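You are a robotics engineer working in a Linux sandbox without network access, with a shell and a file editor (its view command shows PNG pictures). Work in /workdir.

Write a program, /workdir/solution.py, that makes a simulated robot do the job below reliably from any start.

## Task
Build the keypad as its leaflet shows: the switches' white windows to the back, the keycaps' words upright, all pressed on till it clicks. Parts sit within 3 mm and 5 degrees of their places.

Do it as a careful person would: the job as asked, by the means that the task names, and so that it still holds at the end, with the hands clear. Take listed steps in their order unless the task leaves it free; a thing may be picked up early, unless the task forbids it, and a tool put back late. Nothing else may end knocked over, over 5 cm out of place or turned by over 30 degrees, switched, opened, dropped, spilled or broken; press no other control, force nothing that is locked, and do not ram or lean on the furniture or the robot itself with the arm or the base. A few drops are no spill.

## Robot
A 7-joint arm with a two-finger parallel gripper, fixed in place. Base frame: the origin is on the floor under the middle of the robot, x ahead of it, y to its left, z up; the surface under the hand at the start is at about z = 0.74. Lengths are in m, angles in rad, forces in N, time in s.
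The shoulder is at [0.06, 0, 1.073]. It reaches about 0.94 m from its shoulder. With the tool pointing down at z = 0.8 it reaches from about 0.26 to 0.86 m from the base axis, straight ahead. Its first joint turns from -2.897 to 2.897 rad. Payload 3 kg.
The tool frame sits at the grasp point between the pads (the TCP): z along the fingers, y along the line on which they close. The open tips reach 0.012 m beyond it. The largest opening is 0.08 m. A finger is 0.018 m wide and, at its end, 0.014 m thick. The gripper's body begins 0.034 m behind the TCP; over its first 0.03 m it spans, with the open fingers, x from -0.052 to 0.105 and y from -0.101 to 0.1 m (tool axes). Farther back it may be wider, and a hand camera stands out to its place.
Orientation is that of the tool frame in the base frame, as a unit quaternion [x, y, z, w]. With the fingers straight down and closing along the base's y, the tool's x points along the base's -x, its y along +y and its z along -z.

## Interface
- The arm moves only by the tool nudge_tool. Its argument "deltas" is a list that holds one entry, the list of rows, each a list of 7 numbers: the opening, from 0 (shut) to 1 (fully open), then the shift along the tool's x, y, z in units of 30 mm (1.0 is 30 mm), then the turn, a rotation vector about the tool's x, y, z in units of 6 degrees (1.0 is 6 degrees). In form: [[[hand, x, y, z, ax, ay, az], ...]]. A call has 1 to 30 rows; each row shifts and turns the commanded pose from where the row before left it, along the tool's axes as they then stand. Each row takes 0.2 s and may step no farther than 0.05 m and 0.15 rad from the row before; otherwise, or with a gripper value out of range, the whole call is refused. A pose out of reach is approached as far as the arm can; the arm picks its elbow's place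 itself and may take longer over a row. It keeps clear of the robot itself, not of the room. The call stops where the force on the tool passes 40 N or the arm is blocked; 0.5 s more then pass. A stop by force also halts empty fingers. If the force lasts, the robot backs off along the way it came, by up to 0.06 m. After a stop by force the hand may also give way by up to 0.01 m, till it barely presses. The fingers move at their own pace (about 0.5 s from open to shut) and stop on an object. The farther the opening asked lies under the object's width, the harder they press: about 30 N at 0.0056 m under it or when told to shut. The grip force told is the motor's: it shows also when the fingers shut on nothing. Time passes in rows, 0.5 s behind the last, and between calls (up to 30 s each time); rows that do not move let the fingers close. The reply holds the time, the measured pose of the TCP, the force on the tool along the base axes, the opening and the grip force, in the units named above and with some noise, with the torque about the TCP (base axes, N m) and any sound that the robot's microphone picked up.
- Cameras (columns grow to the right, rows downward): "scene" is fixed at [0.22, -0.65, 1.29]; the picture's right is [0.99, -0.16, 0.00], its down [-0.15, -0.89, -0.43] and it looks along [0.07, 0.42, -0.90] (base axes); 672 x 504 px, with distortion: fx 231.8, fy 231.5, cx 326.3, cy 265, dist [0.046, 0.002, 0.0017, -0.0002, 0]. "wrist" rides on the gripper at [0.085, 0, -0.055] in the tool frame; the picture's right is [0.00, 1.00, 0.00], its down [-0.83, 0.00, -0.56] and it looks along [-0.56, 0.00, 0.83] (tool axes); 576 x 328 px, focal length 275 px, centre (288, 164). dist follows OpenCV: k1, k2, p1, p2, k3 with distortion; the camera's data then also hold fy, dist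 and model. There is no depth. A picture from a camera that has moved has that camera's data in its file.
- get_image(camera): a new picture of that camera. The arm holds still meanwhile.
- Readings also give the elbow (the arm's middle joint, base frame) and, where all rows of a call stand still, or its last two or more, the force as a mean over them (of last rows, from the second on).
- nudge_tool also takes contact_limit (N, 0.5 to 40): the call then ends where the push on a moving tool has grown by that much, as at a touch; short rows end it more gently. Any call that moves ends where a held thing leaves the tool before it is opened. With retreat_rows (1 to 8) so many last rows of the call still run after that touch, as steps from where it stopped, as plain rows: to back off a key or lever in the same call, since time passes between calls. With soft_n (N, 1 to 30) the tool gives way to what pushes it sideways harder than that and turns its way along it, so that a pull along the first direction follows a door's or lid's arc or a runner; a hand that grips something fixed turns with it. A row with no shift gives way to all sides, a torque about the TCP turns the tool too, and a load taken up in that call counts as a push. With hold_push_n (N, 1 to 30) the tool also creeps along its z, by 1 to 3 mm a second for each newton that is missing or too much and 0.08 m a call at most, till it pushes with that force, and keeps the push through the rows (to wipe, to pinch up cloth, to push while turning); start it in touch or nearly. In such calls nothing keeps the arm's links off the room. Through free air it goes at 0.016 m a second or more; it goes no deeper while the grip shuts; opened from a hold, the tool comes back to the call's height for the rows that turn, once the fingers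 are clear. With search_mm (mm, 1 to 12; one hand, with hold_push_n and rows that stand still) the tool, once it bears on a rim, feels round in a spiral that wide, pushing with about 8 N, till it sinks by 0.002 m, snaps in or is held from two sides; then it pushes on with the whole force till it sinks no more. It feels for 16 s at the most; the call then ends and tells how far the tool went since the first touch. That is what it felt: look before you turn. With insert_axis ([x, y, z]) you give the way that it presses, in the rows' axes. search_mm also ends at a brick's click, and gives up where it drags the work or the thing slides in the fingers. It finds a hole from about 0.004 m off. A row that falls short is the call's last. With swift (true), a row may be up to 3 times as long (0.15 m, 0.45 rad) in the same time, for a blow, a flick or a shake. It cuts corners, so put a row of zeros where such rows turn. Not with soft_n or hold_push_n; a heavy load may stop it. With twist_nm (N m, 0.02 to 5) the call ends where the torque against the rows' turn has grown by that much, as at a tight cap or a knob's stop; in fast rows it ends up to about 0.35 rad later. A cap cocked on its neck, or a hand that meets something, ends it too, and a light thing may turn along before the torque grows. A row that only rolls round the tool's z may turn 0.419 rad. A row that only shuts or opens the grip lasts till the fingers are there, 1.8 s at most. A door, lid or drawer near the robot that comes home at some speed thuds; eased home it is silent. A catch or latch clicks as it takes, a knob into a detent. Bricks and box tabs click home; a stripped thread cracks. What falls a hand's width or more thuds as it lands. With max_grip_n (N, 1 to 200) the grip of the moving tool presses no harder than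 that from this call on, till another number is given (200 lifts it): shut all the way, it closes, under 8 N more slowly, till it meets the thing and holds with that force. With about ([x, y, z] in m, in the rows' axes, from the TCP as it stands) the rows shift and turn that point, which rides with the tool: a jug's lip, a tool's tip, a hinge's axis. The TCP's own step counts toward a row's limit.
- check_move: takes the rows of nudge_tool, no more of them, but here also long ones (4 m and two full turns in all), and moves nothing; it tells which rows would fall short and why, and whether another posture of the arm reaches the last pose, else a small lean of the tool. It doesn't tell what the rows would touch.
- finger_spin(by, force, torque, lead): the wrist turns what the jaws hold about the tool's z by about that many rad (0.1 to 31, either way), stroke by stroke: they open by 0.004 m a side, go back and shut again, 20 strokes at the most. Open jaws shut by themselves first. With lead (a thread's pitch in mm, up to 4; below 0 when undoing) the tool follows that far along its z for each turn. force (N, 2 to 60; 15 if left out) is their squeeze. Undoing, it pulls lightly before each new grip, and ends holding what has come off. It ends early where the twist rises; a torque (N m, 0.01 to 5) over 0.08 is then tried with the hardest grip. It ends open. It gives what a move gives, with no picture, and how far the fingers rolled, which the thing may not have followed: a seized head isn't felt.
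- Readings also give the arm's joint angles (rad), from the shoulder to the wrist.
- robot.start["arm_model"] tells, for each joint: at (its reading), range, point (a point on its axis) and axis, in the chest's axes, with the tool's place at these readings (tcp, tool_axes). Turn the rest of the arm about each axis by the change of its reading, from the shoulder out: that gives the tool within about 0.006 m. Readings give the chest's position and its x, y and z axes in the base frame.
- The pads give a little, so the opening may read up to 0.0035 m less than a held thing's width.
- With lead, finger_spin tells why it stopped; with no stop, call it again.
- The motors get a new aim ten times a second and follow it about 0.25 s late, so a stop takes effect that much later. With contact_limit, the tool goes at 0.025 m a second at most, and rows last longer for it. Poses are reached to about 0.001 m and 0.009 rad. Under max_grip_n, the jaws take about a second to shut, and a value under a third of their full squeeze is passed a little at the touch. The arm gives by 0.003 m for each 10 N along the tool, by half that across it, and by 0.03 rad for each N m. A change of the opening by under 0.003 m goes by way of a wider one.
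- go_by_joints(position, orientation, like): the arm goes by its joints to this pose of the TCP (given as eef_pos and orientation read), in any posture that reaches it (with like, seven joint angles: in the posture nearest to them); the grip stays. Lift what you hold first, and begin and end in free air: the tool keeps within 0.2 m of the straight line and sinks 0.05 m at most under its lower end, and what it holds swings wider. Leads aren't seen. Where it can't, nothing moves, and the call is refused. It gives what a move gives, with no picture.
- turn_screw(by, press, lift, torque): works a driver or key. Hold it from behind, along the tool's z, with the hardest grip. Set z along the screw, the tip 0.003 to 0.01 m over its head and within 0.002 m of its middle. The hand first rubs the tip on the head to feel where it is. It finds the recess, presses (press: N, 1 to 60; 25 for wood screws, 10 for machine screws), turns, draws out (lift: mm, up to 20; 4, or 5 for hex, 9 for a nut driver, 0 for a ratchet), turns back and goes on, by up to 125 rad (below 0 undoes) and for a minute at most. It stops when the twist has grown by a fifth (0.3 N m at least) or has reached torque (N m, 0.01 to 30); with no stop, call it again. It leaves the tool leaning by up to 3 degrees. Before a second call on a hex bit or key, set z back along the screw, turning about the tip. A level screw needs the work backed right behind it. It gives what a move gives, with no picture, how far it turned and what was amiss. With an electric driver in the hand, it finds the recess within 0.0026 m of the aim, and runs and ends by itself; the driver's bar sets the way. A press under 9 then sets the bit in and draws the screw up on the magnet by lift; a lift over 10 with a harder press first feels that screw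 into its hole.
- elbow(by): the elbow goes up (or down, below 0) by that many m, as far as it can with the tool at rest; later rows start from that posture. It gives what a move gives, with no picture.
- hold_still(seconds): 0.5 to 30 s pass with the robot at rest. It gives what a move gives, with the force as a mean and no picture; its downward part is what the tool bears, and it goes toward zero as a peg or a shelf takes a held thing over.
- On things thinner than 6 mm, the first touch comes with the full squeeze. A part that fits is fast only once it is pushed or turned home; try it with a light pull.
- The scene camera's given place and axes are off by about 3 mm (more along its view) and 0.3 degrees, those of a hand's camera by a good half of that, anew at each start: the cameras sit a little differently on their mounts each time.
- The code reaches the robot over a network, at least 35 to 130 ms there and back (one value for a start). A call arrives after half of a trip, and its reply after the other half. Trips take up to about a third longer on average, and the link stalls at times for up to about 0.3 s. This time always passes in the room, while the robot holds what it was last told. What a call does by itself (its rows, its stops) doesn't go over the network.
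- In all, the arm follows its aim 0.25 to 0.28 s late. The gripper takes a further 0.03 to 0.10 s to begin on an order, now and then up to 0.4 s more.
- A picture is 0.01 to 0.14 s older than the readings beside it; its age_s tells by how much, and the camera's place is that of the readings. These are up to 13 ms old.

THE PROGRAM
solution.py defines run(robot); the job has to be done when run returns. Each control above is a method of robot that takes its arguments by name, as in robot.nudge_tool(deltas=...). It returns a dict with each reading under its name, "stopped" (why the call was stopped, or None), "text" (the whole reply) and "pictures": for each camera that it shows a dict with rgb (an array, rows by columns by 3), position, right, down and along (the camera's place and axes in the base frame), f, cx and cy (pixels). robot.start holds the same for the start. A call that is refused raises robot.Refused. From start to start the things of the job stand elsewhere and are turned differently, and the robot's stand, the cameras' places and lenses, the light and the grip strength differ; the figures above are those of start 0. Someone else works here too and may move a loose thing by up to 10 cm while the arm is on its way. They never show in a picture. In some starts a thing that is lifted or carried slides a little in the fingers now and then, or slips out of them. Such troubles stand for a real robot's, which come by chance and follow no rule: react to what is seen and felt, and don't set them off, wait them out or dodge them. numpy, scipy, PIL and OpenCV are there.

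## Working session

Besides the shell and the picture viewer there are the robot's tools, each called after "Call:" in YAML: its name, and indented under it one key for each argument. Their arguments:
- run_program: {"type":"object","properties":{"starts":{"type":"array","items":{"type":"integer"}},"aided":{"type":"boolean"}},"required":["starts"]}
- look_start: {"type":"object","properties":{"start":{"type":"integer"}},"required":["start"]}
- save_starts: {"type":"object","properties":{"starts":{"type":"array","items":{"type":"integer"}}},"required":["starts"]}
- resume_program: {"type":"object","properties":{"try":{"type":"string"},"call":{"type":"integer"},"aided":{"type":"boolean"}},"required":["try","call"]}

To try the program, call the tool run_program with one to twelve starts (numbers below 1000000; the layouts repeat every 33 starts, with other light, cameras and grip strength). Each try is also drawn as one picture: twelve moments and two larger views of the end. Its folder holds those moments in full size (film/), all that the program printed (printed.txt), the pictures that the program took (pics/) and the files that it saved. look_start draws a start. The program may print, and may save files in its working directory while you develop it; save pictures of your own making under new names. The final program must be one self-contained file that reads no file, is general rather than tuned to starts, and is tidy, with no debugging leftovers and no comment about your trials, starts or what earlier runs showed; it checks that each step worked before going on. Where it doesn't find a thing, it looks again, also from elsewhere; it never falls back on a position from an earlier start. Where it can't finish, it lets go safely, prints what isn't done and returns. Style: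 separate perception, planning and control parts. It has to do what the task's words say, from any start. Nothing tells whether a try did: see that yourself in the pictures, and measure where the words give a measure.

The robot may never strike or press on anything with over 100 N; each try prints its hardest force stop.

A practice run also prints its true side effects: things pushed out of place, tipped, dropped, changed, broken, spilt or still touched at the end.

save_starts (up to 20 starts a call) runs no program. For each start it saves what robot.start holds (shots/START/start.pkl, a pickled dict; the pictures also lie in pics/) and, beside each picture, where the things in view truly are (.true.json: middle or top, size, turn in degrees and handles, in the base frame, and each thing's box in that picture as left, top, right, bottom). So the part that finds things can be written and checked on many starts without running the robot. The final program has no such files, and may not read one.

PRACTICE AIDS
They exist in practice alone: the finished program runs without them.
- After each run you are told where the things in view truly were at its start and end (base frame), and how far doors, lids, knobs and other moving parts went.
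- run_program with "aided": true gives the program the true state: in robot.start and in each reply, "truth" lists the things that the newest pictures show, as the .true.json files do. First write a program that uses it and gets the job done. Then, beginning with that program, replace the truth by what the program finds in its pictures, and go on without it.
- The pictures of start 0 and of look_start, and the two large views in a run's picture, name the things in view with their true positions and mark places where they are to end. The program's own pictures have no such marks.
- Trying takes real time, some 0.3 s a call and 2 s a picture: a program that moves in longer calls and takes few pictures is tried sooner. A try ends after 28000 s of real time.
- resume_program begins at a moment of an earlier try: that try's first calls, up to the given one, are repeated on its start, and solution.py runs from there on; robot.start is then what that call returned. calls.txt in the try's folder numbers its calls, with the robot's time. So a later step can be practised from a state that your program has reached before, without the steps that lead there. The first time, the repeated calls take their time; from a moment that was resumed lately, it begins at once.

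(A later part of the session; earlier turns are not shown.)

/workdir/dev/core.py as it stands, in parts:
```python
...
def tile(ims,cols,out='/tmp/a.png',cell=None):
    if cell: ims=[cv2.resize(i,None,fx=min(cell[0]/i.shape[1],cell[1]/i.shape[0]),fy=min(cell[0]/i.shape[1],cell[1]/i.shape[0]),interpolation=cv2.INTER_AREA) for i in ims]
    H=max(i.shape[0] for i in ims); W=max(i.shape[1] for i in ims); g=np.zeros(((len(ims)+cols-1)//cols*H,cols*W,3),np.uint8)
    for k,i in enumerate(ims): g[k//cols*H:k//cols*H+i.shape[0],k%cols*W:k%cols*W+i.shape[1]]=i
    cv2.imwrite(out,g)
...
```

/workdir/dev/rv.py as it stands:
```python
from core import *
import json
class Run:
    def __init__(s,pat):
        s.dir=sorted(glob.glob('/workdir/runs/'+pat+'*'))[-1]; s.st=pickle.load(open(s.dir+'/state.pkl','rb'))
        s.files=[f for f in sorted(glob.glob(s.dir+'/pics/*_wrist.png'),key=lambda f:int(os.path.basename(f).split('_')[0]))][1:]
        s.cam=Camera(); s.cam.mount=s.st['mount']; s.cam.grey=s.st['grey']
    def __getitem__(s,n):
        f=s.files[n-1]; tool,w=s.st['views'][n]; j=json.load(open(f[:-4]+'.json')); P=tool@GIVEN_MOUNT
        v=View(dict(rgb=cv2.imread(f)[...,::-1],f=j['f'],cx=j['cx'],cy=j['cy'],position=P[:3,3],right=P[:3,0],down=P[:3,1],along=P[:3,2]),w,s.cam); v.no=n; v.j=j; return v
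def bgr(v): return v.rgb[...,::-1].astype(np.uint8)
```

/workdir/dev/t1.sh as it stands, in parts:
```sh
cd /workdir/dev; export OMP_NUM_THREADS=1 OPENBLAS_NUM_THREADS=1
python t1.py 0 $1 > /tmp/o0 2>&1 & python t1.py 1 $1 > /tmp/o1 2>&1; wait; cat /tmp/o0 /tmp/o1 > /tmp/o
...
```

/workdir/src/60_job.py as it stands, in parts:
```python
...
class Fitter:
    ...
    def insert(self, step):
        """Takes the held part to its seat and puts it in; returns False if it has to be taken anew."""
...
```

```bash
cd /workdir; f(){ sed 's/ q \[.*//; s/stopped stopped in row/stop/; s/: the force on the tool changed by as much as was asked; the commanded pose now lies on the ro*//; s/(the readings are from.*the c//' | cut -c1-${1:-165}; }; echo == 87; grep -v "fit pick" runs/033_start87/log.txt | sed -n '/STEP board/,/Traceback/p' | f | grep -v "find_base 0.[0-2]" | head -50; echo == 84;  grep -v "fit pick" runs/033_start84/log.txt | sed -n '/STEP board/,$p' | grep -vE "creep|follow|rise_of|survey|STEP" | f | head -50
```

```text
== 87
[  28   50s p12] STEP board real 33
[  32   62s p14]   seen board [13, 14] [455.7 600.7 743.4] yaw 44.3 tilt 1.4 edge 0.76 ov 0.86  belief 2.57
[  32   62s p14]   grasp MOUNTS hold 0 r 0.720 twist -12 lean 1 pitch 0 askew 0 open 7.0 tip [ 0.  -2.6]
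[  39   78s p15]   picked w 56.9 off [-0.16  0.   -0.07]
[  42   83s p16]   fit follow_keypad [16] score 0.68 moved [ 1.18  0.31  0.    0.   -0.    0.05]
[  42   83s p16]   fit regard_held [16] score 0.81 moved [ 0.24  0.1   0.39 -0.69 -0.26  0.34]
[  43   85s p16]    stop 6: the held thing left the tool; the commanded pose is now the measured one [0.5841, 0.2927, 0.8267] [-0.9, -0.2, -2.9]
[  43   85s p16] MISHAP the arm was stopped on its way [0.5841, 0.2927, 0.8267] w 0.0227
[  44   87s p16]   let go [585.4 292.8 829.6] yaw 134.5 tilt 179.5 F [ 0.1  -0.06  0.44]
[  62  116s p23]   fit follow_keypad [23] score 0.41 moved [-0.67 -0.22 -0.    0.   -0.    0.01]
[  62  116s p23] survey [17, 18, 19, 20, 21, 22] keypad [611.  321.4 752. ] yaw -45.5 tilt 0.0 leaflet [  0.9 262.1   0. ] yaw -1.5 tilt 0.0
[  62  116s p23] STEP board real 75
[  66  124s p25]   seen board [24, 25] [587.7 298.9 758.9] yaw 131.5 tilt 3.5 edge 0.27 ov 0.26  belief 0.10
[  68  134s p26]   seen board [24, 25, 26] [586.6 297.9 749.5] yaw -48.9 tilt 5.4 edge 0.35 ov 0.33  belief 0.51
[  70  143s p27]   seen board [24, 25, 26, 27] [587.4 297.4 745.9] yaw -48.5 tilt 5.5 edge 0.47 ov 0.29  belief 1.10
[  70  143s p27]   grasp rest 0 hold 3 r 0.629 twist -14 lean 9 pitch 12 askew 0 open 7.0 tip [-3.25 12.16]
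[  73  159s p28] MISHAP the board is no longer as it was seen [0.6275, 0.2689, 0.7992] w 0.013
[  89  184s p35]   fit follow_keypad [35] score 0.36 moved [ 0.26 -0.02  0.    0.    0.    0.1 ]
[  89  184s p35]   find_base 0.42 [844.3 799.6 752. ] yaw -75.3 tilt 0.0
[  89  184s p35]   find_base 0.51 [778.9 874.1 752. ] yaw -70.5 tilt 0.0
[  91  188s p36]   find_base 0.52 [938.9 437.  752. ] yaw -47.0 tilt 0.0
[ 103  220s p41]   find_base 0.66 [936.2 443.4 752. ] yaw -48.2 tilt 0.0
[ 107  230s p43]   find_base 0.50 [943.5 429.8 752. ] yaw -47.7 tilt 0.0
[ 115  252s p46]   find_base 0.45 [937.8 430.5 752. ] yaw -47.2 tilt 0.0
[ 117  256s p47]   find_base 0.49 [929.7 445.3 752. ] yaw -48.0 tilt 0.0
[ 124  275s p50] MISHAP the keypad's base is not to be seen [0.3189, -0.4498, 1.0624] w 0.08
[ 145  311s p57]   fit follow_keypad [57] score 0.37 moved [0.26 0.05 0.   0.   0.   0.08]
[ 145  311s p57]   find_base 0.42 [847.7 800.8 752. ] yaw -75.9 tilt 0.0
[ 145  311s p57]   find_base 0.55 [757.6 464.7 752. ] yaw -45.6 tilt 0.0
[ 145  311s p57] Traceback (most recent call last):
== 84
[  30   56s p15]   seen board [14, 15] [651.5 479.6 757.5] yaw -56.6 tilt 1.2 edge 0.67 ov 0.85  belief 2.08
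[  30   56s p15]   grasp rest 0 hold 3 r 0.774 twist -32 lean 1 pitch 0 askew 0 open 7.0 tip [ 0. 10.]
[  36   72s p16]   picked w 4.6 off [ 0.33  0.   -0.14]
[  38   77s p16]    stop 3 [0.4473, 0.2517, 0.7746] [-0.1, -0.1, -0.3]
[  39   79s p16]   let go [448.7 252.  765.7] yaw -165.2 tilt 179.7 F [ 0.  -1.   0.5]
[  45   88s p18]   seen board [17, 18] [404.4 273.  743. ] yaw -44.1 tilt 1.5 edge 0.73 ov 0.85  belief 2.40
[  45   88s p18]   grasp MOUNTS hold 0 r 0.438 twist -84 lean 2 pitch 0 askew 0 open 7.0 tip [-12.  -2.]
[  49   97s p19]    stop 5 [0.3969, 0.2819, 0.7683] [0.5, -1.1, 0.3]
[  50   98s p19]    stop 2 [0.3961, 0.2817, 0.768] [-1.6, -0.6, 1.8]
[  50   98s p19] MISHAP the fingers met something beside the board [0.3961, 0.2817, 0.768] w 0.0647
[  72  138s p28]   seen board [27, 28] [404.6 273.  743.1] yaw -44.1 tilt 1.5 edge 0.72 ov 0.86  belief 2.35
[  72  138s p28]   grasp MOUNTS hold 0 r 0.437 twist 94 lean 1 pitch 0 askew 0 open 7.0 tip [-24.   -2.6]
[  79  156s p29]   picked w 56.8 off [0.32 0.   0.2 ]
[  81  158s p30]   fit regard_held [30] score 0.65 moved [ 0.29 -0.07  0.04 -0.12 -0.07  0.11]
[ 100  183s p30]   let go [559.7 374.  771.3] yaw -45.3 tilt 179.7 F [-1.69  0.1   6.32]
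[ 104  190s p31]   seated board 0.2 ov 0.89 kp [575.7 357.2 752. ] yaw -45.3 tilt 0.0
[ 122  221s p40]   seen plate [39, 40] [715.8 498.4 756.8] yaw -45.3 tilt 1.0 edge 0.81 ov 0.96  belief 2.80
[ 122  221s p40]   grasp rest 0 hold 0 r 0.817 twist 93 lean 6 pitch 0 askew 5 open 7.0 tip [-60.    -3.78]
[ 131  240s p41] MISHAP the fingers do not hold the plate as they should [0.6733, 0.5407, 0.7682] w 0.0003
[ 132  242s p41]   let go [673.3 540.7 768.2] yaw -45.2 tilt 174.2 F [0.39 0.48 4.63]
[ 153  277s p50]   seen plate [49, 50] [737.9 517.4 756.8] yaw -48.2 tilt 0.2 edge 0.77 ov 0.95  belief 2.59
[ 153  277s p50]   NO GRASP
[ 153  277s p50]   DRAG
[ 155  288s p50]    stop 6 [0.7399, 0.519, 0.7716] [0.4, 0.1, -0.3]
[ 156  290s p50]    stop 2 [0.74, 0.5193, 0.7716] [0.2, -0.1, 1.2]
[ 162  300s p52]   seen plate [51, 52] [729.7 511.7 757. ] yaw -47.8 tilt 0.7 edge 0.81 ov 0.96  belief 2.81
[ 162  300s p52]   NO GRASP
[ 162  300s p52]   DRAG
[ 164  310s p52]    stop 6 [0.7336, 0.5155, 0.7712] [0.0, 0.1, 0.8]
[ 165  311s p52]    stop 2 [0.7326, 0.515, 0.7714] [0.5, -0.9, 0.3]
[ 171  322s p54]   seen plate [53, 54] [720.6 505.  757.1] yaw -47.5 tilt 0.7 edge 0.79 ov 0.95  belief 2.68
[ 171  322s p54]   NO GRASP
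[ 171  322s p54]   DRAG
[ 173  332s p54]    stop 6 [0.7241, 0.5085, 0.7707] [0.7, 0.1, 0.6]
[ 174  333s p54]    stop 2 [0.7257, 0.5082, 0.7708] [-0.4, 0.2, 0.5]
[ 180  343s p56]   seen plate [55, 56] [713.1 498.9 756.9] yaw -47.2 tilt 1.1 edge 0.82 ov 0.97  belief 2.86
[ 180  343s p56]   grasp rest 0 hold 0 r 0.818 twist -88 lean 7 pitch 0 askew 5 open 7.0 tip [-45.    -3.78]
[ 185  354s p57]    FORCE [0.6841, 0.5336, 0.7748] [-3.1, -1.2, 12.0]
[ 185  354s p57] MISHAP the fingers do not hold the plate as they should [0.6841, 0.5336, 0.7748] w 0.0132
[ 186  356s p57]    FORCE [0.6845, 0.5339, 0.7748] [-0.8, -0.4, 12.7]
[ 186  356s p57]   let go [684.5 533.9 774.8] yaw 132.6 tilt 173.0 F [-2.36 -0.46 11.84]
[ 206  392s p66]   seen plate [65, 66] [731.9 514.9 759.9] yaw -50.4 tilt 0.8 edge 0.40 ov 0.46  belief 0.74
[ 208  402s p67]   seen plate [65, 66, 67] [732.2 515.  760.2] yaw -50.4 tilt 1.9 edge 0.39 ov 0.44  belief 0.68
[ 210  413s p68]   seen plate [65, 66, 67, 68] [732.1 515.3 758.6] yaw -50.1 tilt 0.7 edge 0.38 ov 0.45  belief 0.64
[ 210  413s p68]   NO GRASP
[ 210  413s p68]   DRAG
[ 218  436s p70]   seen plate [69, 70] [722.2 506.5 753.7] yaw -50.3 tilt 18.1 edge 0.72 ov 0.86  belief 2.37
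[ 218  436s p70]   NO GRASP
[ 218  436s p70]   DRAG
[ 218  436s p70] MISHAP the fingers cannot get at the plate [0.6366, 0.5304, 0.9036] w 0.0794
```

```bash
cd /workdir/dev; cat > /tmp/v.py <<'EOF'
import sys; sys.path.insert(0,'/workdir/dev')
from rv import *
ims=[]
for a in sys.argv[2:]:
    pat,ns=a.split(':'); R=Run(pat)
    for n in ns.split(','):
        im=np.ascontiguousarray(((R[int(n)].rgb[::-1,::-1,::-1]/255)**.8*255).astype(np.uint8)); cv2.putText(im,pat[-2:]+':'+n,(3,14),0,.5,(0,0,255)); ims.append(im)
tile(ims,int(sys.argv[1]))
EOF
cp /tmp/v.py v.py; python v.py 2 033_start84:39,40,69,70 033_start87:23,25
```

```text
(no output)
```

View /tmp/a.png

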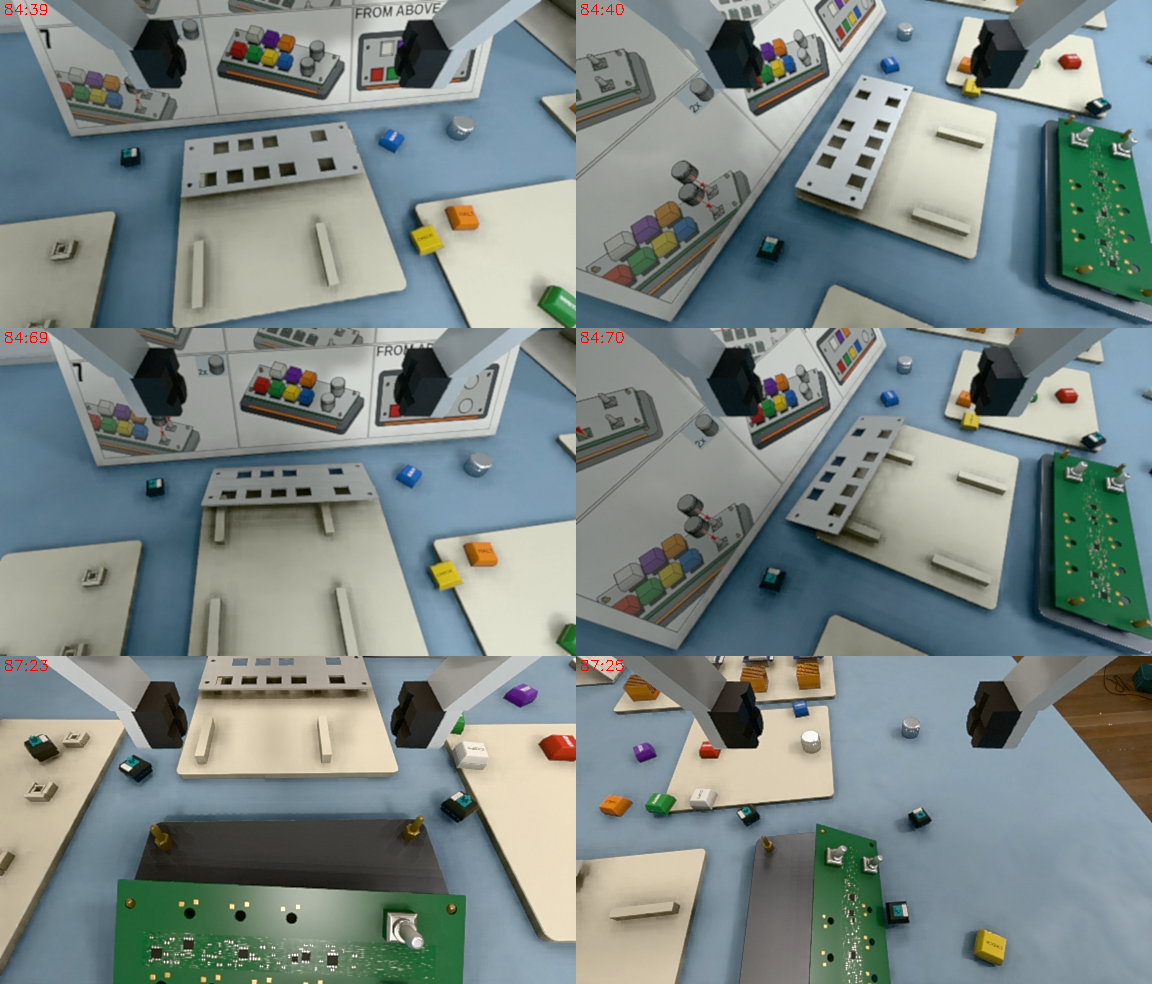

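```bash
cd /workdir; ls src dev; wc -l src/*; cat src/00_head.py src/10_geom.py src/20_product.py
```

```text
dev:
__pycache__
build.sh
core.py
crops.py
data.py
ed.py
eng.py
gather.py
lg.sh
lib0.py
m.py
meas2.py
meas3.py
meas4.py
meas5.py
meas_base.py
ortho.py
replan.py
rv.py
t.py
t1.py
t1.sh
t2.py
t3.py
t4.py
trace.py
v.py
xp.py

src:
00_head.py
10_geom.py
20_product.py
30_see.py
31_find.py
32_parts.py
40_kin.py
41_plan.py
42_place.py
50_arm.py
55_scout.py
60_job.py
   20 src/00_head.py
  173 src/10_geom.py
  163 src/20_product.py
  192 src/30_see.py
   26 src/31_find.py
  236 src/32_parts.py
   93 src/40_kin.py
  223 src/41_plan.py
   43 src/42_place.py
  114 src/50_arm.py
  149 src/55_scout.py
  233 src/60_job.py
 1665 total
"""Assembles the keypad of the leaflet: board, plate, seven switches, seven keycaps, two knobs.

The file has five parts: geometry, the product, perception, planning and control; the job at
its end ties them together. Lengths are in m and angles in rad unless a name says otherwise.
A pose is a 4 x 4 matrix. In the keypad's frame x points right, y to the back and z up.
"""
import itertools
from dataclasses import dataclass
from functools import cache, cached_property, reduce

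import cv2
import numpy as np
from scipy import ndimage
from scipy.spatial.transform import Rotation

MM = 1e-3
DEG = np.pi / 180
X, Y, Z = np.eye(3)


# ======================================================================================
# Geometry
# ======================================================================================

def pose_of(position=(0, 0, 0), axes=None):
    pose = np.eye(4)
    pose[:3, 3] = position
    if axes is not None:
        pose[:3, :3] = axes
    return pose


def turn(vector):
    """The rotation matrix of a rotation vector."""
    return cv2.Rodrigues(np.asarray(vector, float))[0]


def turn_vector(axes):
    return Rotation.from_matrix(axes[:3, :3]).as_rotvec()


def turn_between(direction, other):
    """The shortest rotation vector that takes one unit vector to another."""
    axis = np.cross(direction, other)
    return unit(axis) * np.arctan2(np.linalg.norm(axis), direction @ other)


def turned(vector, about=(0, 0, 0)):
    """The pose that turns things about a point."""
    return pose_of(about - turn(vector) @ about, turn(vector))


def inverse(pose):
    return pose_of(-pose[:3, :3].T @ pose[:3, 3], pose[:3, :3].T)


def apply(pose, points):
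    return np.asarray(points) @ pose[:3, :3].T + pose[:3, 3]


def shifted(pose, offset):
    return pose_of(pose[:3, 3] + offset, pose[:3, :3])


def stepped(pose, step):
    """The pose after a shift step[:3] and a turn step[3:] in its own axes."""
    return pose @ pose_of(step[:3], turn(step[3:]))


def step_between(pose, other):
    change = inverse(pose) @ other
    return np.r_[change[:3, 3], turn_vector(change)]


def unit(vector):
    return vector / (np.linalg.norm(vector, axis=-1, keepdims=True) + 1e-12)


def ramp(values, zero, one):
    """Goes from 0 to 1 as the values go from one level to another."""
    return np.clip((values - zero) / (one - zero), 0, 1)


def heading(vector):
    return np.arctan2(vector[1], vector[0])


def wrapped(angle):
    return (angle + np.pi) % (2 * np.pi) - np.pi


def tilt_of(pose):
    return np.arccos(np.clip(pose[2, 2], -1, 1))


def levelled(pose):
    return pose_of(pose[:3, 3], turn(turn_between(pose[:3, 2], Z)) @ pose[:3, :3])


def square(width, depth=None, at=(0, 0)):
    corners = np.array([(1, 1), (-1, 1), (-1, -1), (1, -1)]) * (width, depth or width) / 2
    return corners + at


def circle(diameter, at=(0, 0), count=16):
    angles = np.arange(count) * 2 * np.pi / count
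    return np.c_[np.cos(angles), np.sin(angles)] * diameter / 2 + at


def rounded(width, depth, radius):
    arc = np.linspace(0, np.pi / 2, 5)
    return np.vstack([centre + radius * np.c_[np.cos(arc + k * np.pi / 2), np.sin(arc + k * np.pi / 2)]
                      for k, centre in enumerate(square(width - 2 * radius, depth - 2 * radius))])


class Solid:
    """A convex solid between two level outlines (given in mm, anticlockwise)."""

    def __init__(self, material, outline, bottom, top=None, top_outline=None):
        self.material, self.given = material, (outline, bottom, top, top_outline)
        self.flat = top is None
        top = bottom + 0.02 if self.flat else top
        top_outline = outline if top_outline is None else top_outline
        count = len(outline)
        low = np.c_[outline, np.full(count, bottom)] * MM
        high = np.c_[top_outline, np.full(count, top)] * MM
        self.corners = np.vstack([low, high])
        normals = np.vstack([unit(np.cross(np.roll(low, -1, 0) - low, high - low)), -Z, Z])
        self.planes = np.c_[normals, -(normals * np.vstack([low, low[0], high[0]])).sum(1)]
        self.edges = []                   # from, to, the two faces, whether it is a mere facet line
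        for i in range(count):
            j = (i + 1) % count
            self.edges.append((high[i], high[j], i, count + 1, False))
            if not self.flat:
                self.edges.append((low[i], low[j], i, count, False))
                self.edges.append((low[j], high[j], i, j, count > 6))

    def moved(self, offset):
        shift = offset / MM
        return Solid(self.material, *(None if value is None else value + by
                                      for value, by in zip(self.given, (shift[:2], shift[2], shift[2], shift[:2]))))


class Shape:
    """A thing made of convex solids, with points strung along all their edges."""

    def __init__(self, solids, spacing=1.0):
        self.solids = solids
        self.materials = np.array([solid.material for solid in solids] + ["outside"])
        self.corners = np.vstack([solid.corners for solid in solids])
        self.planes = np.vstack([solid.planes for solid in solids])
        self.first_face = np.cumsum([0] + [len(solid.planes) for solid in solids])[:-1]
        rows = []
        for solid, first in zip(solids, self.first_face):
            for start, end, face, other, facet in solid.edges:
                count = max(1, int(np.linalg.norm(end - start) / (spacing * MM) + 0.37))
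                rows += [(*(start + (end - start) * (k + 0.5) / count), *unit(end - start),
                          first + face, first + other, facet) for k in range(count)]
        rows = np.array(rows)
        self.points, self.tangents = rows[:, :3], rows[:, 3:6]
        self.faces, self.facet = rows[:, 6:8].astype(int), rows[:, 8] > 0

    def cast(self, eye, rays):
        """For rays from one eye or one each: how far they get, and which solid they meet (-1: none)."""
        slope = rays @ self.planes[:, :3].T
        reach = -(eye @ self.planes[:, :3].T + self.planes[:, 3]) / np.where(slope == 0, 1e-12, slope)
        enter = np.maximum.reduceat(np.where(slope < 0, reach, 0), self.first_face, axis=1)
        leave = np.minimum.reduceat(np.where(slope >= 0, reach, np.inf), self.first_face, axis=1)
        depth = np.where(enter < leave, enter, np.inf)
        nearest = depth.min(1)
        return nearest, np.where(np.isfinite(nearest), depth.argmin(1), -1)

    def clearance(self, points):
        """A lower bound on each point's distance from the shape; below 0 inside it."""
        height = points @ self.planes[:, :3].T + self.planes[:, 3]
        return np.maximum.reduceat(height, self.first_face, axis=1).min(1)

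    def patches(self, spacing):
        """The surface in small pieces: their middles, normals times areas, and materials."""
        low, high = self.corners.min(0), self.corners.max(0)
        owner = np.searchsorted(self.first_face, np.arange(len(self.planes)), "right") - 1
        pieces = []
        for axis, side in itertools.product(range(3), (1, -1)):
            counts = np.where(np.arange(3) == axis, 1, np.ceil((high - low) / spacing)).astype(int)
            cell, way = (high - low) / counts, np.eye(3)[axis] * side
            eyes = low + (np.indices(counts).reshape(3, -1).T + 0.5) * cell - way
            depth, solid = self.cast(eyes, way[None])
            points, solid = (eyes + np.nan_to_num(depth, posinf=0)[:, None] * way)[solid >= 0], solid[solid >= 0]
            height = np.where(owner == solid[:, None], points @ self.planes[:, :3].T + self.planes[:, 3], -1)
            normals = self.planes[height.argmax(1), :3]
            areas = np.abs(normals @ way) * cell.prod() / cell[axis]
            pieces.append((points, normals * areas[:, None], self.materials[solid]))
        return [np.concatenate(column) for column in zip(*pieces)]

# ======================================================================================
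# The product and the hand
# ======================================================================================

STUDS = [(-69, -19), (-69, 19), (69, -23), (69, 23)]
SHAFTS = [(46, 16), (46, -16)]
# A finger does not fit between the two rows. So the keys go on in zigzag from the left, each held
# by its right half, where the other row is still empty.
KEYS = {"red": (-54, -16), "white": (-43, 16), "green": (-32, -16), "purple": (-21, 16),
        "yellow": (-10, -16), "orange": (1, 16), "blue": (12, -16)}

BENCH = 0.74
BASE_HEIGHT, TRAY_HEIGHT, RAIL_HEIGHT, CLUTTER_HEIGHT = 12 * MM, 6 * MM, 12 * MM, 26 * MM
BASE = Shape([Solid("base", rounded(162.5, 70.3, 5.7), 0), Solid("stripe", square(136, 4.1, (0, -33.1)), 0.2)]
             + [Solid("brass", circle(7, at, 12), 0, 8) for at in STUDS]
             + [Solid("stud", circle(4, at, 12), 8, 15.6) for at in STUDS]
             + [Solid("stud", circle(4, at, 12), 15.6, 19.5, circle(1.9, at, 12)) for at in STUDS], 1.5)
BOARD = Shape([Solid("green", square(150, 58), -1.6, 0), Solid("sockets", square(80, 40, (-21, 0)), -5, -1.6)]
              + [Solid("bare", circle(4.4, at, 12), 0) for at in STUDS]
              + [Solid("bare", circle(4.8, at, 12), 0) for at in KEYS.values()]
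              + [Solid("gold", circle(2.2, np.add(at, pad), 8), 0)
                 for at in KEYS.values() for pad in ((-3.8, 3.8), (2.5, 5.0))]
              + [Solid("encoder", square(12, at=at), 0, 5.5) for at in SHAFTS]
              + [Solid("shaft", circle(6, at, 12), 5.5, 19) for at in SHAFTS], 1.5)
PLATE = Shape([Solid("steel", square(150, 58), 0), Solid("feet", square(130, 40), -5, -4)]
              + [Solid("hole", circle(4.4, at, 12), 0.02) for at in STUDS]
              + [Solid("hole", square(14, at=at), 0.02) for at in [*KEYS.values(), *SHAFTS]], 1.5)
SWITCH = Shape([Solid("black", circle(3.8, count=8), -9.25, -5.95),
                Solid("black", square(13.7), -5.95, -0.95),
                Solid("black", square(15.6), -0.95, 1.55),
                Solid("black", square(15.6), 1.55, 5.5, square(12.1)),
                Solid("teal", square(7.2, 6.6), 5.5, 5.7),
                Solid("teal", square(4, 1.3), 5.7, 9.25), Solid("teal", square(1.3, 4), 5.7, 9.25),
                Solid("white", square(8.1, 3.2, (0, 5)), 4.5, 5.65)], 0.8)
CAP = Shape([Solid("side", square(18), -5.5, -1), Solid("side", square(18), -1, 5.5, square(13.8)),
             Solid("top", square(13.8), 5.5)], 0.8)
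KNOB = Shape([Solid("knurl", circle(20.2, count=24), -8, 7),
              Solid("knurl", circle(20.2, count=24), 7, 8, circle(18, count=24)),
              Solid("white", circle(18, count=24), 8)], 0.8)
WORDS = dict(zip(KEYS, ("ERASE", "COPY", "WRITE", "TEST", "CHECK", "HALT", "EJECT")))
DARK_WORDS = ("COPY", "HALT", "CHECK")
WORD_LENGTH, CAP_TOP = 11.3 * MM, 5.5 * MM


class Hold:
    """Two opposite faces of a part by which the pads can take it (given in mm).

    The pads close along the y of its frame. With levels for the fingertips and places along its x,
    the best first, it serves to mount the part; without them, only to move or right it.
    """

    def __init__(self, width, length, low, high, tips=(), places=(0,), yaw=0.0, at=(0, 0), deepest=-np.inf):
        self.frame = pose_of(np.r_[at, 0] * MM, turn(Z * yaw * DEG))
        self.width, self.length, self.deepest = width * MM, length * MM, deepest * MM
        self.tips, self.places = np.array(tips) * MM, np.array(places) * MM
        self.middle = Z * (low + high) / 2 * MM
        self.face = np.array([(u, 0, z) for u in np.arange(0.5 - length / 2, length / 2)
                              for z in np.arange(low + 0.25, high, 0.5)]) * MM - self.middle


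@dataclass(eq=False)
class Kind:
    """A sort of part: how it looks, how it may lie, how it is held and how it goes in."""
    name: str
    shape: Shape
    looks: dict                       # its materials, each with the likeness that it shows and a weight
    holds: list
    radius: float
    folds: int                        # in how many turns about its z its outline is the same
    entry: float                      # how far above its seat it meets the rim, stud or shaft
    rests: dict                       # tilts in degrees at which it may be set down, and their costs
    word: str = ""

    @property
    def small(self):
        return self.radius < 0.02

    @property
    def crown(self):
        """The point on which to press it."""
        return np.array([0 if self.small else 29 * MM, 0, self.shape.corners[:, 2].max() if self.small else 0])


BOARD_KIND = Kind("board", BOARD, {"green": ("green", 1), "encoder": ("not green", 2), "shaft": ("not green", 2)},
                  [Hold(58, 130, -1.6, 0, tips=(-3.2, -2.6, -2), places=(0, -12, 12, -24, 24, -36, 36))]
                  + [Hold(6, 3, 7, 19, yaw=yaw, at=at, deepest=6.5) for at in SHAFTS for yaw in range(0, 180, 30)],
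                  radius=60 * MM, folds=2, entry=11.5 * MM, rests={0: 0})
PLATE_KIND = Kind("plate", PLATE, {"steel": ("steel", 1), "hole": ("not steel", 1)},
                  [Hold(58, 130, -2, 0, tips=(-3.2, -2.6, -2), places=(0, -12, 12, -24, 24, -36, 36))],
                  radius=60 * MM, folds=2, entry=9.5 * MM, rests={0: 0})
SWITCH_KIND = Kind("switch", SWITCH, {"black": ("black", 1), "teal": ("teal", 2), "white": ("window", 2)},
                   [Hold(15.6, 15, -1, 1.5, tips=[-0.2], places=[7]), Hold(15.6, 15, -1, 1.5, yaw=90)],
                   radius=10 * MM, folds=4, entry=5 * MM, rests={0: 0, 33.5: 2, 78: 5, 90: 5.5, 118: 7})
CAP_KINDS = {colour: Kind(colour + " keycap", CAP, {"side": (colour, 1), "top": (colour, 1)},
                          [Hold(18, 18, -5.5, -1, tips=(-4, -3.4, -2.8), places=[8.3]), Hold(18, 18, -5.5, -1, yaw=90)],
                          radius=10 * MM, folds=4, entry=2.5 * MM, rests={0: 0, 12: 1, 24: 2, 90: 5, 108: 6}, word=word)
             for colour, word in WORDS.items()}
KNOB_KIND = Kind("knob", KNOB, {"white": ("white", 1), "knurl": ("knurl", 0.5)},
                 [Hold(20.2, 3, -8, 7, tips=(3, 4), yaw=yaw) for yaw in range(0, 180, 30)],
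                 radius=11 * MM, folds=24, entry=9.3 * MM, rests={0: 0, 12: 1, 24: 2, 90: 5})


class Step:
    """A part and its seat in the keypad's frame (given in mm)."""

    def __init__(self, name, kind, at, height, yaw=0.0):
        self.name, self.kind = name, kind
        self.seat = pose_of(np.r_[at, height] * MM, turn(Z * yaw * DEG))


STEPS = ([Step("board", BOARD_KIND, (0, 0), 9.6), Step("plate", PLATE_KIND, (0, 0), 14.3)]
         + [Step(f"switch for the {colour} key", SWITCH_KIND, at, 15.25) for colour, at in KEYS.items()]
         + [Step(f"{colour} keycap", CAP_KINDS[colour], at, 27.15) for colour, at in KEYS.items()]
         + [Step("front knob", KNOB_KIND, SHAFTS[1], 27), Step("back knob", KNOB_KIND, SHAFTS[0], 27, yaw=90)])


SEAT_PLAY = 1.9 * MM


@cache
def keypad_shape(count):
    """The keypad after so many steps."""
    return Shape(BASE.solids + [solid.moved(step.seat[:3, 3]) for step in STEPS[:count] for solid in step.kind.shape.solids
                                if count < 2 or solid.material not in ("bare", "gold", "sockets", "feet")], 1.2)


LEAFLET = Shape([Solid("paper", square(420, 200, (0, 100)), 0, 265, square(420, 7, (0, 196.5)))], 6)
LEAFLET_SLOPE = 265 / 193

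CAMERA_AXIS = unit(np.array([-0.5624, 0, 0.8269]))
GIVEN_MOUNT = pose_of((0.085, 0, -0.055), np.array([Y, np.cross(CAMERA_AXIS, Y), CAMERA_AXIS]).T)
FULL_OPENING = 0.08


def finger_shape(opening):
    gap = opening / MM / 2
    return Shape([solid for side in (1, -1) for solid in (
        Solid("finger", square(18, 16, (0, side * (gap + 8))), -8, 9.5, square(18, 14.5, (0, side * (gap + 7.25)))),
        Solid("finger", square(21, 16, (0, side * (gap + 19))), -40, -7, square(18, 9, (0, side * (gap + 12)))))], 4)


def box_points(xs, ys, zs, spacing):
    """Points through a box that is given by its bounds in mm."""
    ranges = [np.linspace(low, high, int((high - low) / spacing) + 2) for low, high in (xs, ys, zs)]
    return np.stack(np.meshgrid(*ranges), -1).reshape(-1, 3) * MM


TIP, PAD_WIDTH, FINGER_THICKNESS = 12.3 * MM, 18 * MM, 14.3 * MM
HAND_POINTS = np.vstack([box_points((-50, 37), (-103, 103), (-32.1, -32), 12), box_points((-52, 40), (-103, 103), (-90, -50), 50),
                         box_points((62, 77), (-27, 27), (-34.1, -34), 12), box_points((92, 107), (-27, 27), (-53.1, -53), 12),
                         box_points((-65, 110), (-65, 65), (-130, -85), 70), box_points((-65, 65), (-65, 65), (-280, -180), 130)])


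def hand_points(opening, shut=None):
    """Points of the hand that may touch things as the fingers go from one opening to another."""
    inner, outer = (opening if shut is None else shut) / MM / 2, opening / MM / 2
    finger = np.vstack([box_points((-9, 9), (inner, outer + FINGER_THICKNESS / MM), (TIP / MM, TIP / MM), 3),
                        box_points((-9, 9), (outer, outer + 16), (-8, 5), 9), box_points((-10, 10), (outer + 8, outer + 26), (-22, -22), 11)])
    return np.unique(np.vstack([HAND_POINTS, finger, finger * (1, -1, 1)]), axis=0)


REST_POINTS = np.unique(hand_points(0) * (1, 0, 1), axis=0)
```

```bash
cd /workdir; cat src/30_see.py src/31_find.py
```

```text
# ======================================================================================
# Perception
# ======================================================================================

HUES = {"red": (5, 9, 0.3), "orange": (27, 8, 0.4), "yellow": (49, 9, 0.45), "green": (132, 22, 0.2), "teal": (183, 10, 0.3),
        "blue": (220, 9, 0.48), "purple": (268, 22, 0.25)}     # middle and half width in degrees, least strength
BENCH_TINT = np.array([0.82, 1, 1.185])


def likeness(rgb, grey, material):
    """How much each pixel looks like a material, from 0 to 1."""
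    if material.startswith("not "):
        return 1 - likeness(rgb, grey, material[4:])
    glare = ramp(rgb[..., 1], 240, 250)
    rgb = (rgb / grey / np.median(rgb[..., 1] / grey[1])).astype(np.float32)
    hue, _, value = cv2.cvtColor(rgb, cv2.COLOR_RGB2HSV).transpose(2, 0, 1)
    spread = value - np.minimum.reduce(cv2.split(rgb))
    if material in HUES:
        middle, width, palest = HUES[material]
        coloured = (ramp(np.abs((hue - middle + 180) % 360 - 180), 1.5 * width, width)
                    * ramp(spread / (value + 0.06), palest, palest + 0.15) * ramp(value, 0.08, 0.16))
        return cv2.morphologyEx(coloured, cv2.MORPH_CLOSE, cv2.getStructuringElement(cv2.MORPH_ELLIPSE, (11, 11)))
    red, green, blue = np.log(cv2.GaussianBlur(rgb, (0, 0), 0.8) + 0.06).transpose(2, 0, 1)
    coolness = blue - 0.7 * green - 0.3 * red
    plain = ramp(np.abs(red + blue - 2 * green), 0.25, 0.15) * ramp(value, 0.2, 0.35)
    white = plain * ramp(coolness, -0.07, -0.03) * ramp(coolness, 0.16, 0.08) * ramp(value, 0.35, 0.55)
    return {"black": ramp(value + 1.5 * spread + 0.8 * np.maximum(coolness - 0.15, 0), 0.8, 0.5),
            "bench": ramp(coolness, 0.1, 0.17) * ramp(np.abs(hue - 208), 24, 18) * ramp(coolness * np.sqrt(value), 0.55, 0.45),
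            "cream": plain * ramp(coolness, -0.03, -0.07) * ramp(coolness, -0.35, -0.25),
            "window": ramp(spread / (value + 0.06), 0.2, 0.1) * ramp(value, 0.45, 0.7) * ramp(coolness, -0.1, -0.06),
            "white": white, "steel": white * (1 - glare), "knurl": 0.4 + 0.5 * white}[material]


class Camera:
    """The wrist camera's place on the tool, and the colour in which it shows grey."""

    def __init__(self):
        self.mount = GIVEN_MOUNT
        self.grey = np.ones(3)


class View:
    """A wrist picture, with the tool's pose and the fingers' opening at that moment."""

    def __init__(self, picture, opening, camera):
        self.rgb = picture["rgb"].astype(np.float32)
        self.focal = picture["f"]
        self.centre = np.array([picture["cx"], picture["cy"]]) - 0.5
        self.size = np.array(self.rgb.shape[1::-1])
        axes = Rotation.from_matrix(np.array([picture[key] for key in ("right", "down", "along")]).T)
        self.tool = pose_of(picture["position"], axes.as_matrix()) @ inverse(GIVEN_MOUNT)
        self.fingers = finger_shape(opening)
        self.camera = camera
        self.maps = {}

    @property
    def pose(self):
        return self.tool @ self.camera.mount

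    def project(self, points):
        local = apply(inverse(self.pose), points)
        return self.focal * local[..., :2] / np.maximum(local[..., 2:], 1e-3) + self.centre

    def rays(self, pixels):
        return unit(np.c_[(pixels - self.centre) / self.focal, np.ones(len(pixels))]) @ self.pose[:3, :3].T

    def sample(self, pixels, layer=None):
        """The colours, or the values of another layer, at a two-dimensional array of pixels."""
        return cv2.remap(self.rgb if layer is None else layer, pixels.astype(np.float32), None, cv2.INTER_LINEAR,
                         borderMode=cv2.BORDER_REPLICATE)

    def covered(self, things, margin=2):
        """The pixels that shapes at their poses take up."""
        mask = np.zeros(self.rgb.shape[:2], np.uint8)
        for shape, pose in things:
            for solid in shape.solids:
                outline = np.clip(self.project(apply(pose, solid.corners)), -2e4, 2e4)
                cv2.fillConvexPoly(mask, cv2.convexHull(np.rint(outline).astype(np.int32)), 1)
        return cv2.dilate(mask, np.ones((2 * margin + 1,) * 2)) > 0

    @cached_property
    def clear(self):
        """The pixels that show the room rather than the fingers or the picture's rim."""
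        mask = ~self.covered([(self.fingers, self.tool)], 4)
        mask[[0, -1]] = mask[:, [0, -1]] = False
        return mask

    def likeness(self, material):
        if material not in self.maps:
            self.maps[material] = likeness(self.rgb, self.camera.grey, material).astype(np.float32)
        return self.maps[material]

    def inside(self, pixels, margin=4):
        return ((pixels > margin) & (pixels < self.size - 1 - margin)).all(-1)

    def depth_of(self, shape, pose, pixels):
        """How far the pixels' rays get before they meet a shape, and which of its solids they meet."""
        return shape.cast(apply(inverse(pose), self.pose[:3, 3]), self.rays(pixels) @ pose[:3, :3])


@dataclass
class Edges:
    """Points on the edges of a shape as one view should show them."""
    index: np.ndarray
    pixels: np.ndarray
    normals: np.ndarray
    materials: np.ndarray             # behind and ahead of each point, along its normal


def expected_edges(shape, pose, view, hiding=()):
    eye = apply(inverse(pose), view.pose[:3, 3])
    facing = (shape.planes[:, :3] @ eye + shape.planes[:, 3] > 0)[shape.faces]
    index = np.flatnonzero(np.where(shape.facet, facing[:, 0] != facing[:, 1], facing.any(1)))
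    pixels = view.project(apply(pose, shape.points[index]))
    index, pixels = index[view.inside(pixels)], pixels[view.inside(pixels)]
    ahead = view.project(apply(pose, shape.points[index] + shape.tangents[index] * 1e-4))
    normals = unit(ahead - pixels)[:, ::-1] * (1, -1)
    distance = np.linalg.norm(shape.points[index] - eye, axis=1)
    shown = view.depth_of(shape, pose, pixels)[0] > distance - 0.3 * MM
    materials = np.transpose([shape.materials[view.depth_of(shape, pose, pixels + side * normals)[1]]
                              for side in (-0.7, 0.7)])
    shown &= materials[:, 0] != materials[:, 1]
    for other, other_pose in [(view.fingers, view.tool), *hiding]:
        for side in (-2, 2):
            shown &= view.depth_of(other, other_pose, pixels + side * normals)[0] > distance + 2 * MM
    return Edges(index[shown], pixels[shown], normals[shown], materials[shown])


def found_edges(view, edges, reach):
    """For each expected point: how many pixels along its normal an edge lies, and how strong it is."""
    if not len(edges.index):
        return np.zeros(0), np.zeros(0)
    steps = np.arange(-reach - 1, reach + 1.01, 0.5)
    line = edges.pixels[:, None] + steps[:, None] * edges.normals[:, None]
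    along = edges.normals[:, None, ::-1] * (1, -1)
    profile = sum(view.sample(line + side * along) for side in (-0.8, 0, 0.8)) / 3
    slope, steps = profile[:, 2:] - profile[:, :-2], steps[2:-2]
    strength = np.sqrt((slope @ (0.3, 0.55, 0.15)) ** 2 + 0.15 * (slope ** 2).sum(2))
    strength = ndimage.gaussian_filter1d(strength, 0.8, axis=1)
    before, middle, after = strength[:, :-2], strength[:, 1:-1], strength[:, 2:]
    merit = ((middle >= before) & (middle > after)) * np.sqrt(middle) * np.exp(-0.5 * (steps / reach) ** 2)
    best = np.arange(len(merit)), merit.argmax(1)
    fine = (before - after)[best] / ((before - 2 * middle + after)[best] - 1e-9) / 4
    return steps[best[1]] + np.clip(fine, -0.5, 0.5), np.where(merit[best] > 0, middle[best], 0)


@dataclass
class Fit:
    pose: np.ndarray
    score: float = 0.0                # the share of the expected edges that the pictures show


RIGID = np.full(6, 1.0)
LEVEL = np.array([1, 1, 1, 1e-6, 1e-6, 1])
ON_LEVEL = np.array([1, 1, 1e-6, 1e-6, 1e-6, 1])
FIXED = np.full(6, 1e-7)


def fit_shape(shape, pose, views, reaches=(4, 3, 2, 1.5), freedom=RIGID, mount_freedom=FIXED, hiding=()):
    """Moves a shape (and, if allowed, the camera's mount) till its edges lie on those of the views.

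    The freedoms tell how far each may stray along and about its own axes.
    """
    first, camera = pose, views[0].camera
    first_mount, score = camera.mount, 0.0
    stiffness = (0.5 / np.r_[freedom, mount_freedom]) ** 2
    for reach in reaches:
        slopes, offsets, strengths = [], [], []
        for view in views:
            edges = expected_edges(shape, pose, view, hiding)
            offset, strength = found_edges(view, edges, reach)
            relative = inverse(view.pose) @ pose
            points = shape.points[edges.index]
            local = apply(relative, points)
            pull = np.c_[edges.normals, -(edges.normals * local[:, :2]).sum(1) / local[:, 2]]
            pull *= view.focal / local[:, 2:]
            own = pull @ relative[:3, :3]
            slopes.append(np.c_[own, np.cross(points, own), -pull, np.cross(pull, local)])
            offsets.append(offset)
            strengths.append(strength)
        slopes, offsets, strengths = map(np.concatenate, (slopes, offsets, strengths))
        if len(offsets) < 12:
            return Fit(pose)
        strayed = np.r_[step_between(first, pose), step_between(first_mount, camera.mount)]
        trust, step = np.minimum(strengths / 15, 1), np.zeros(12)
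        for spread in reach * np.array([1, 0.6, 0.4, 0.3, 0.2, 0.2]):
            weighted = slopes.T * trust ** 2 / (1 + ((slopes @ step - offsets) / spread) ** 2)
            step = np.linalg.solve(weighted @ slopes + np.diag(stiffness), weighted @ offsets - stiffness * strayed)
        pose, camera.mount = stepped(pose, step[:6]), stepped(camera.mount, step[6:])
        score = np.mean(trust * np.exp(-0.5 * ((slopes @ step - offsets) / 0.6) ** 2))
    return Fit(pose, score)


def onto_level(view, pixels, height):
    """Where the pixels' rays meet a level plane."""
    eye, rays = view.pose[:3, 3], view.rays(pixels)
    return eye + rays * (height - eye[2]) / np.minimum(rays[:, 2:], -0.02)


def find_base(view, shape):
    """The best fit of the keypad's shape among the orange stripes in a view."""
    red, green, blue = view.rgb.transpose(2, 0, 1)
    warmth = (red - blue) / (red + green + blue + 30)
    best = Fit(np.eye(4))
    for level in (0.12, 0.2, 0.3):
        labels, _ = ndimage.label(warmth > level, np.ones((3, 3)))
        for rows, columns in ndimage.value_indices(labels, ignore_value=0).values():
            if len(rows) < 40:
                continue
            spots = onto_level(view, np.c_[columns, rows], BENCH + BASE_HEIGHT)
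            spread, axes = np.linalg.eigh(np.cov(spots[:, :2].T))
            if not 0.03 < np.sqrt(spread[1]) < 0.05 or spread[0] > 0.005 ** 2:
                continue
            for side in (1, -1):
                pose = pose_of(spots.mean(0), turn(Z * heading(side * axes[:, 1]))) @ pose_of((0, 33 * MM, 0))
                best = max(best, fit_shape(shape, pose, [view], (6, 4, 3, 2), ON_LEVEL), key=lambda fit: fit.score)
    return best
```

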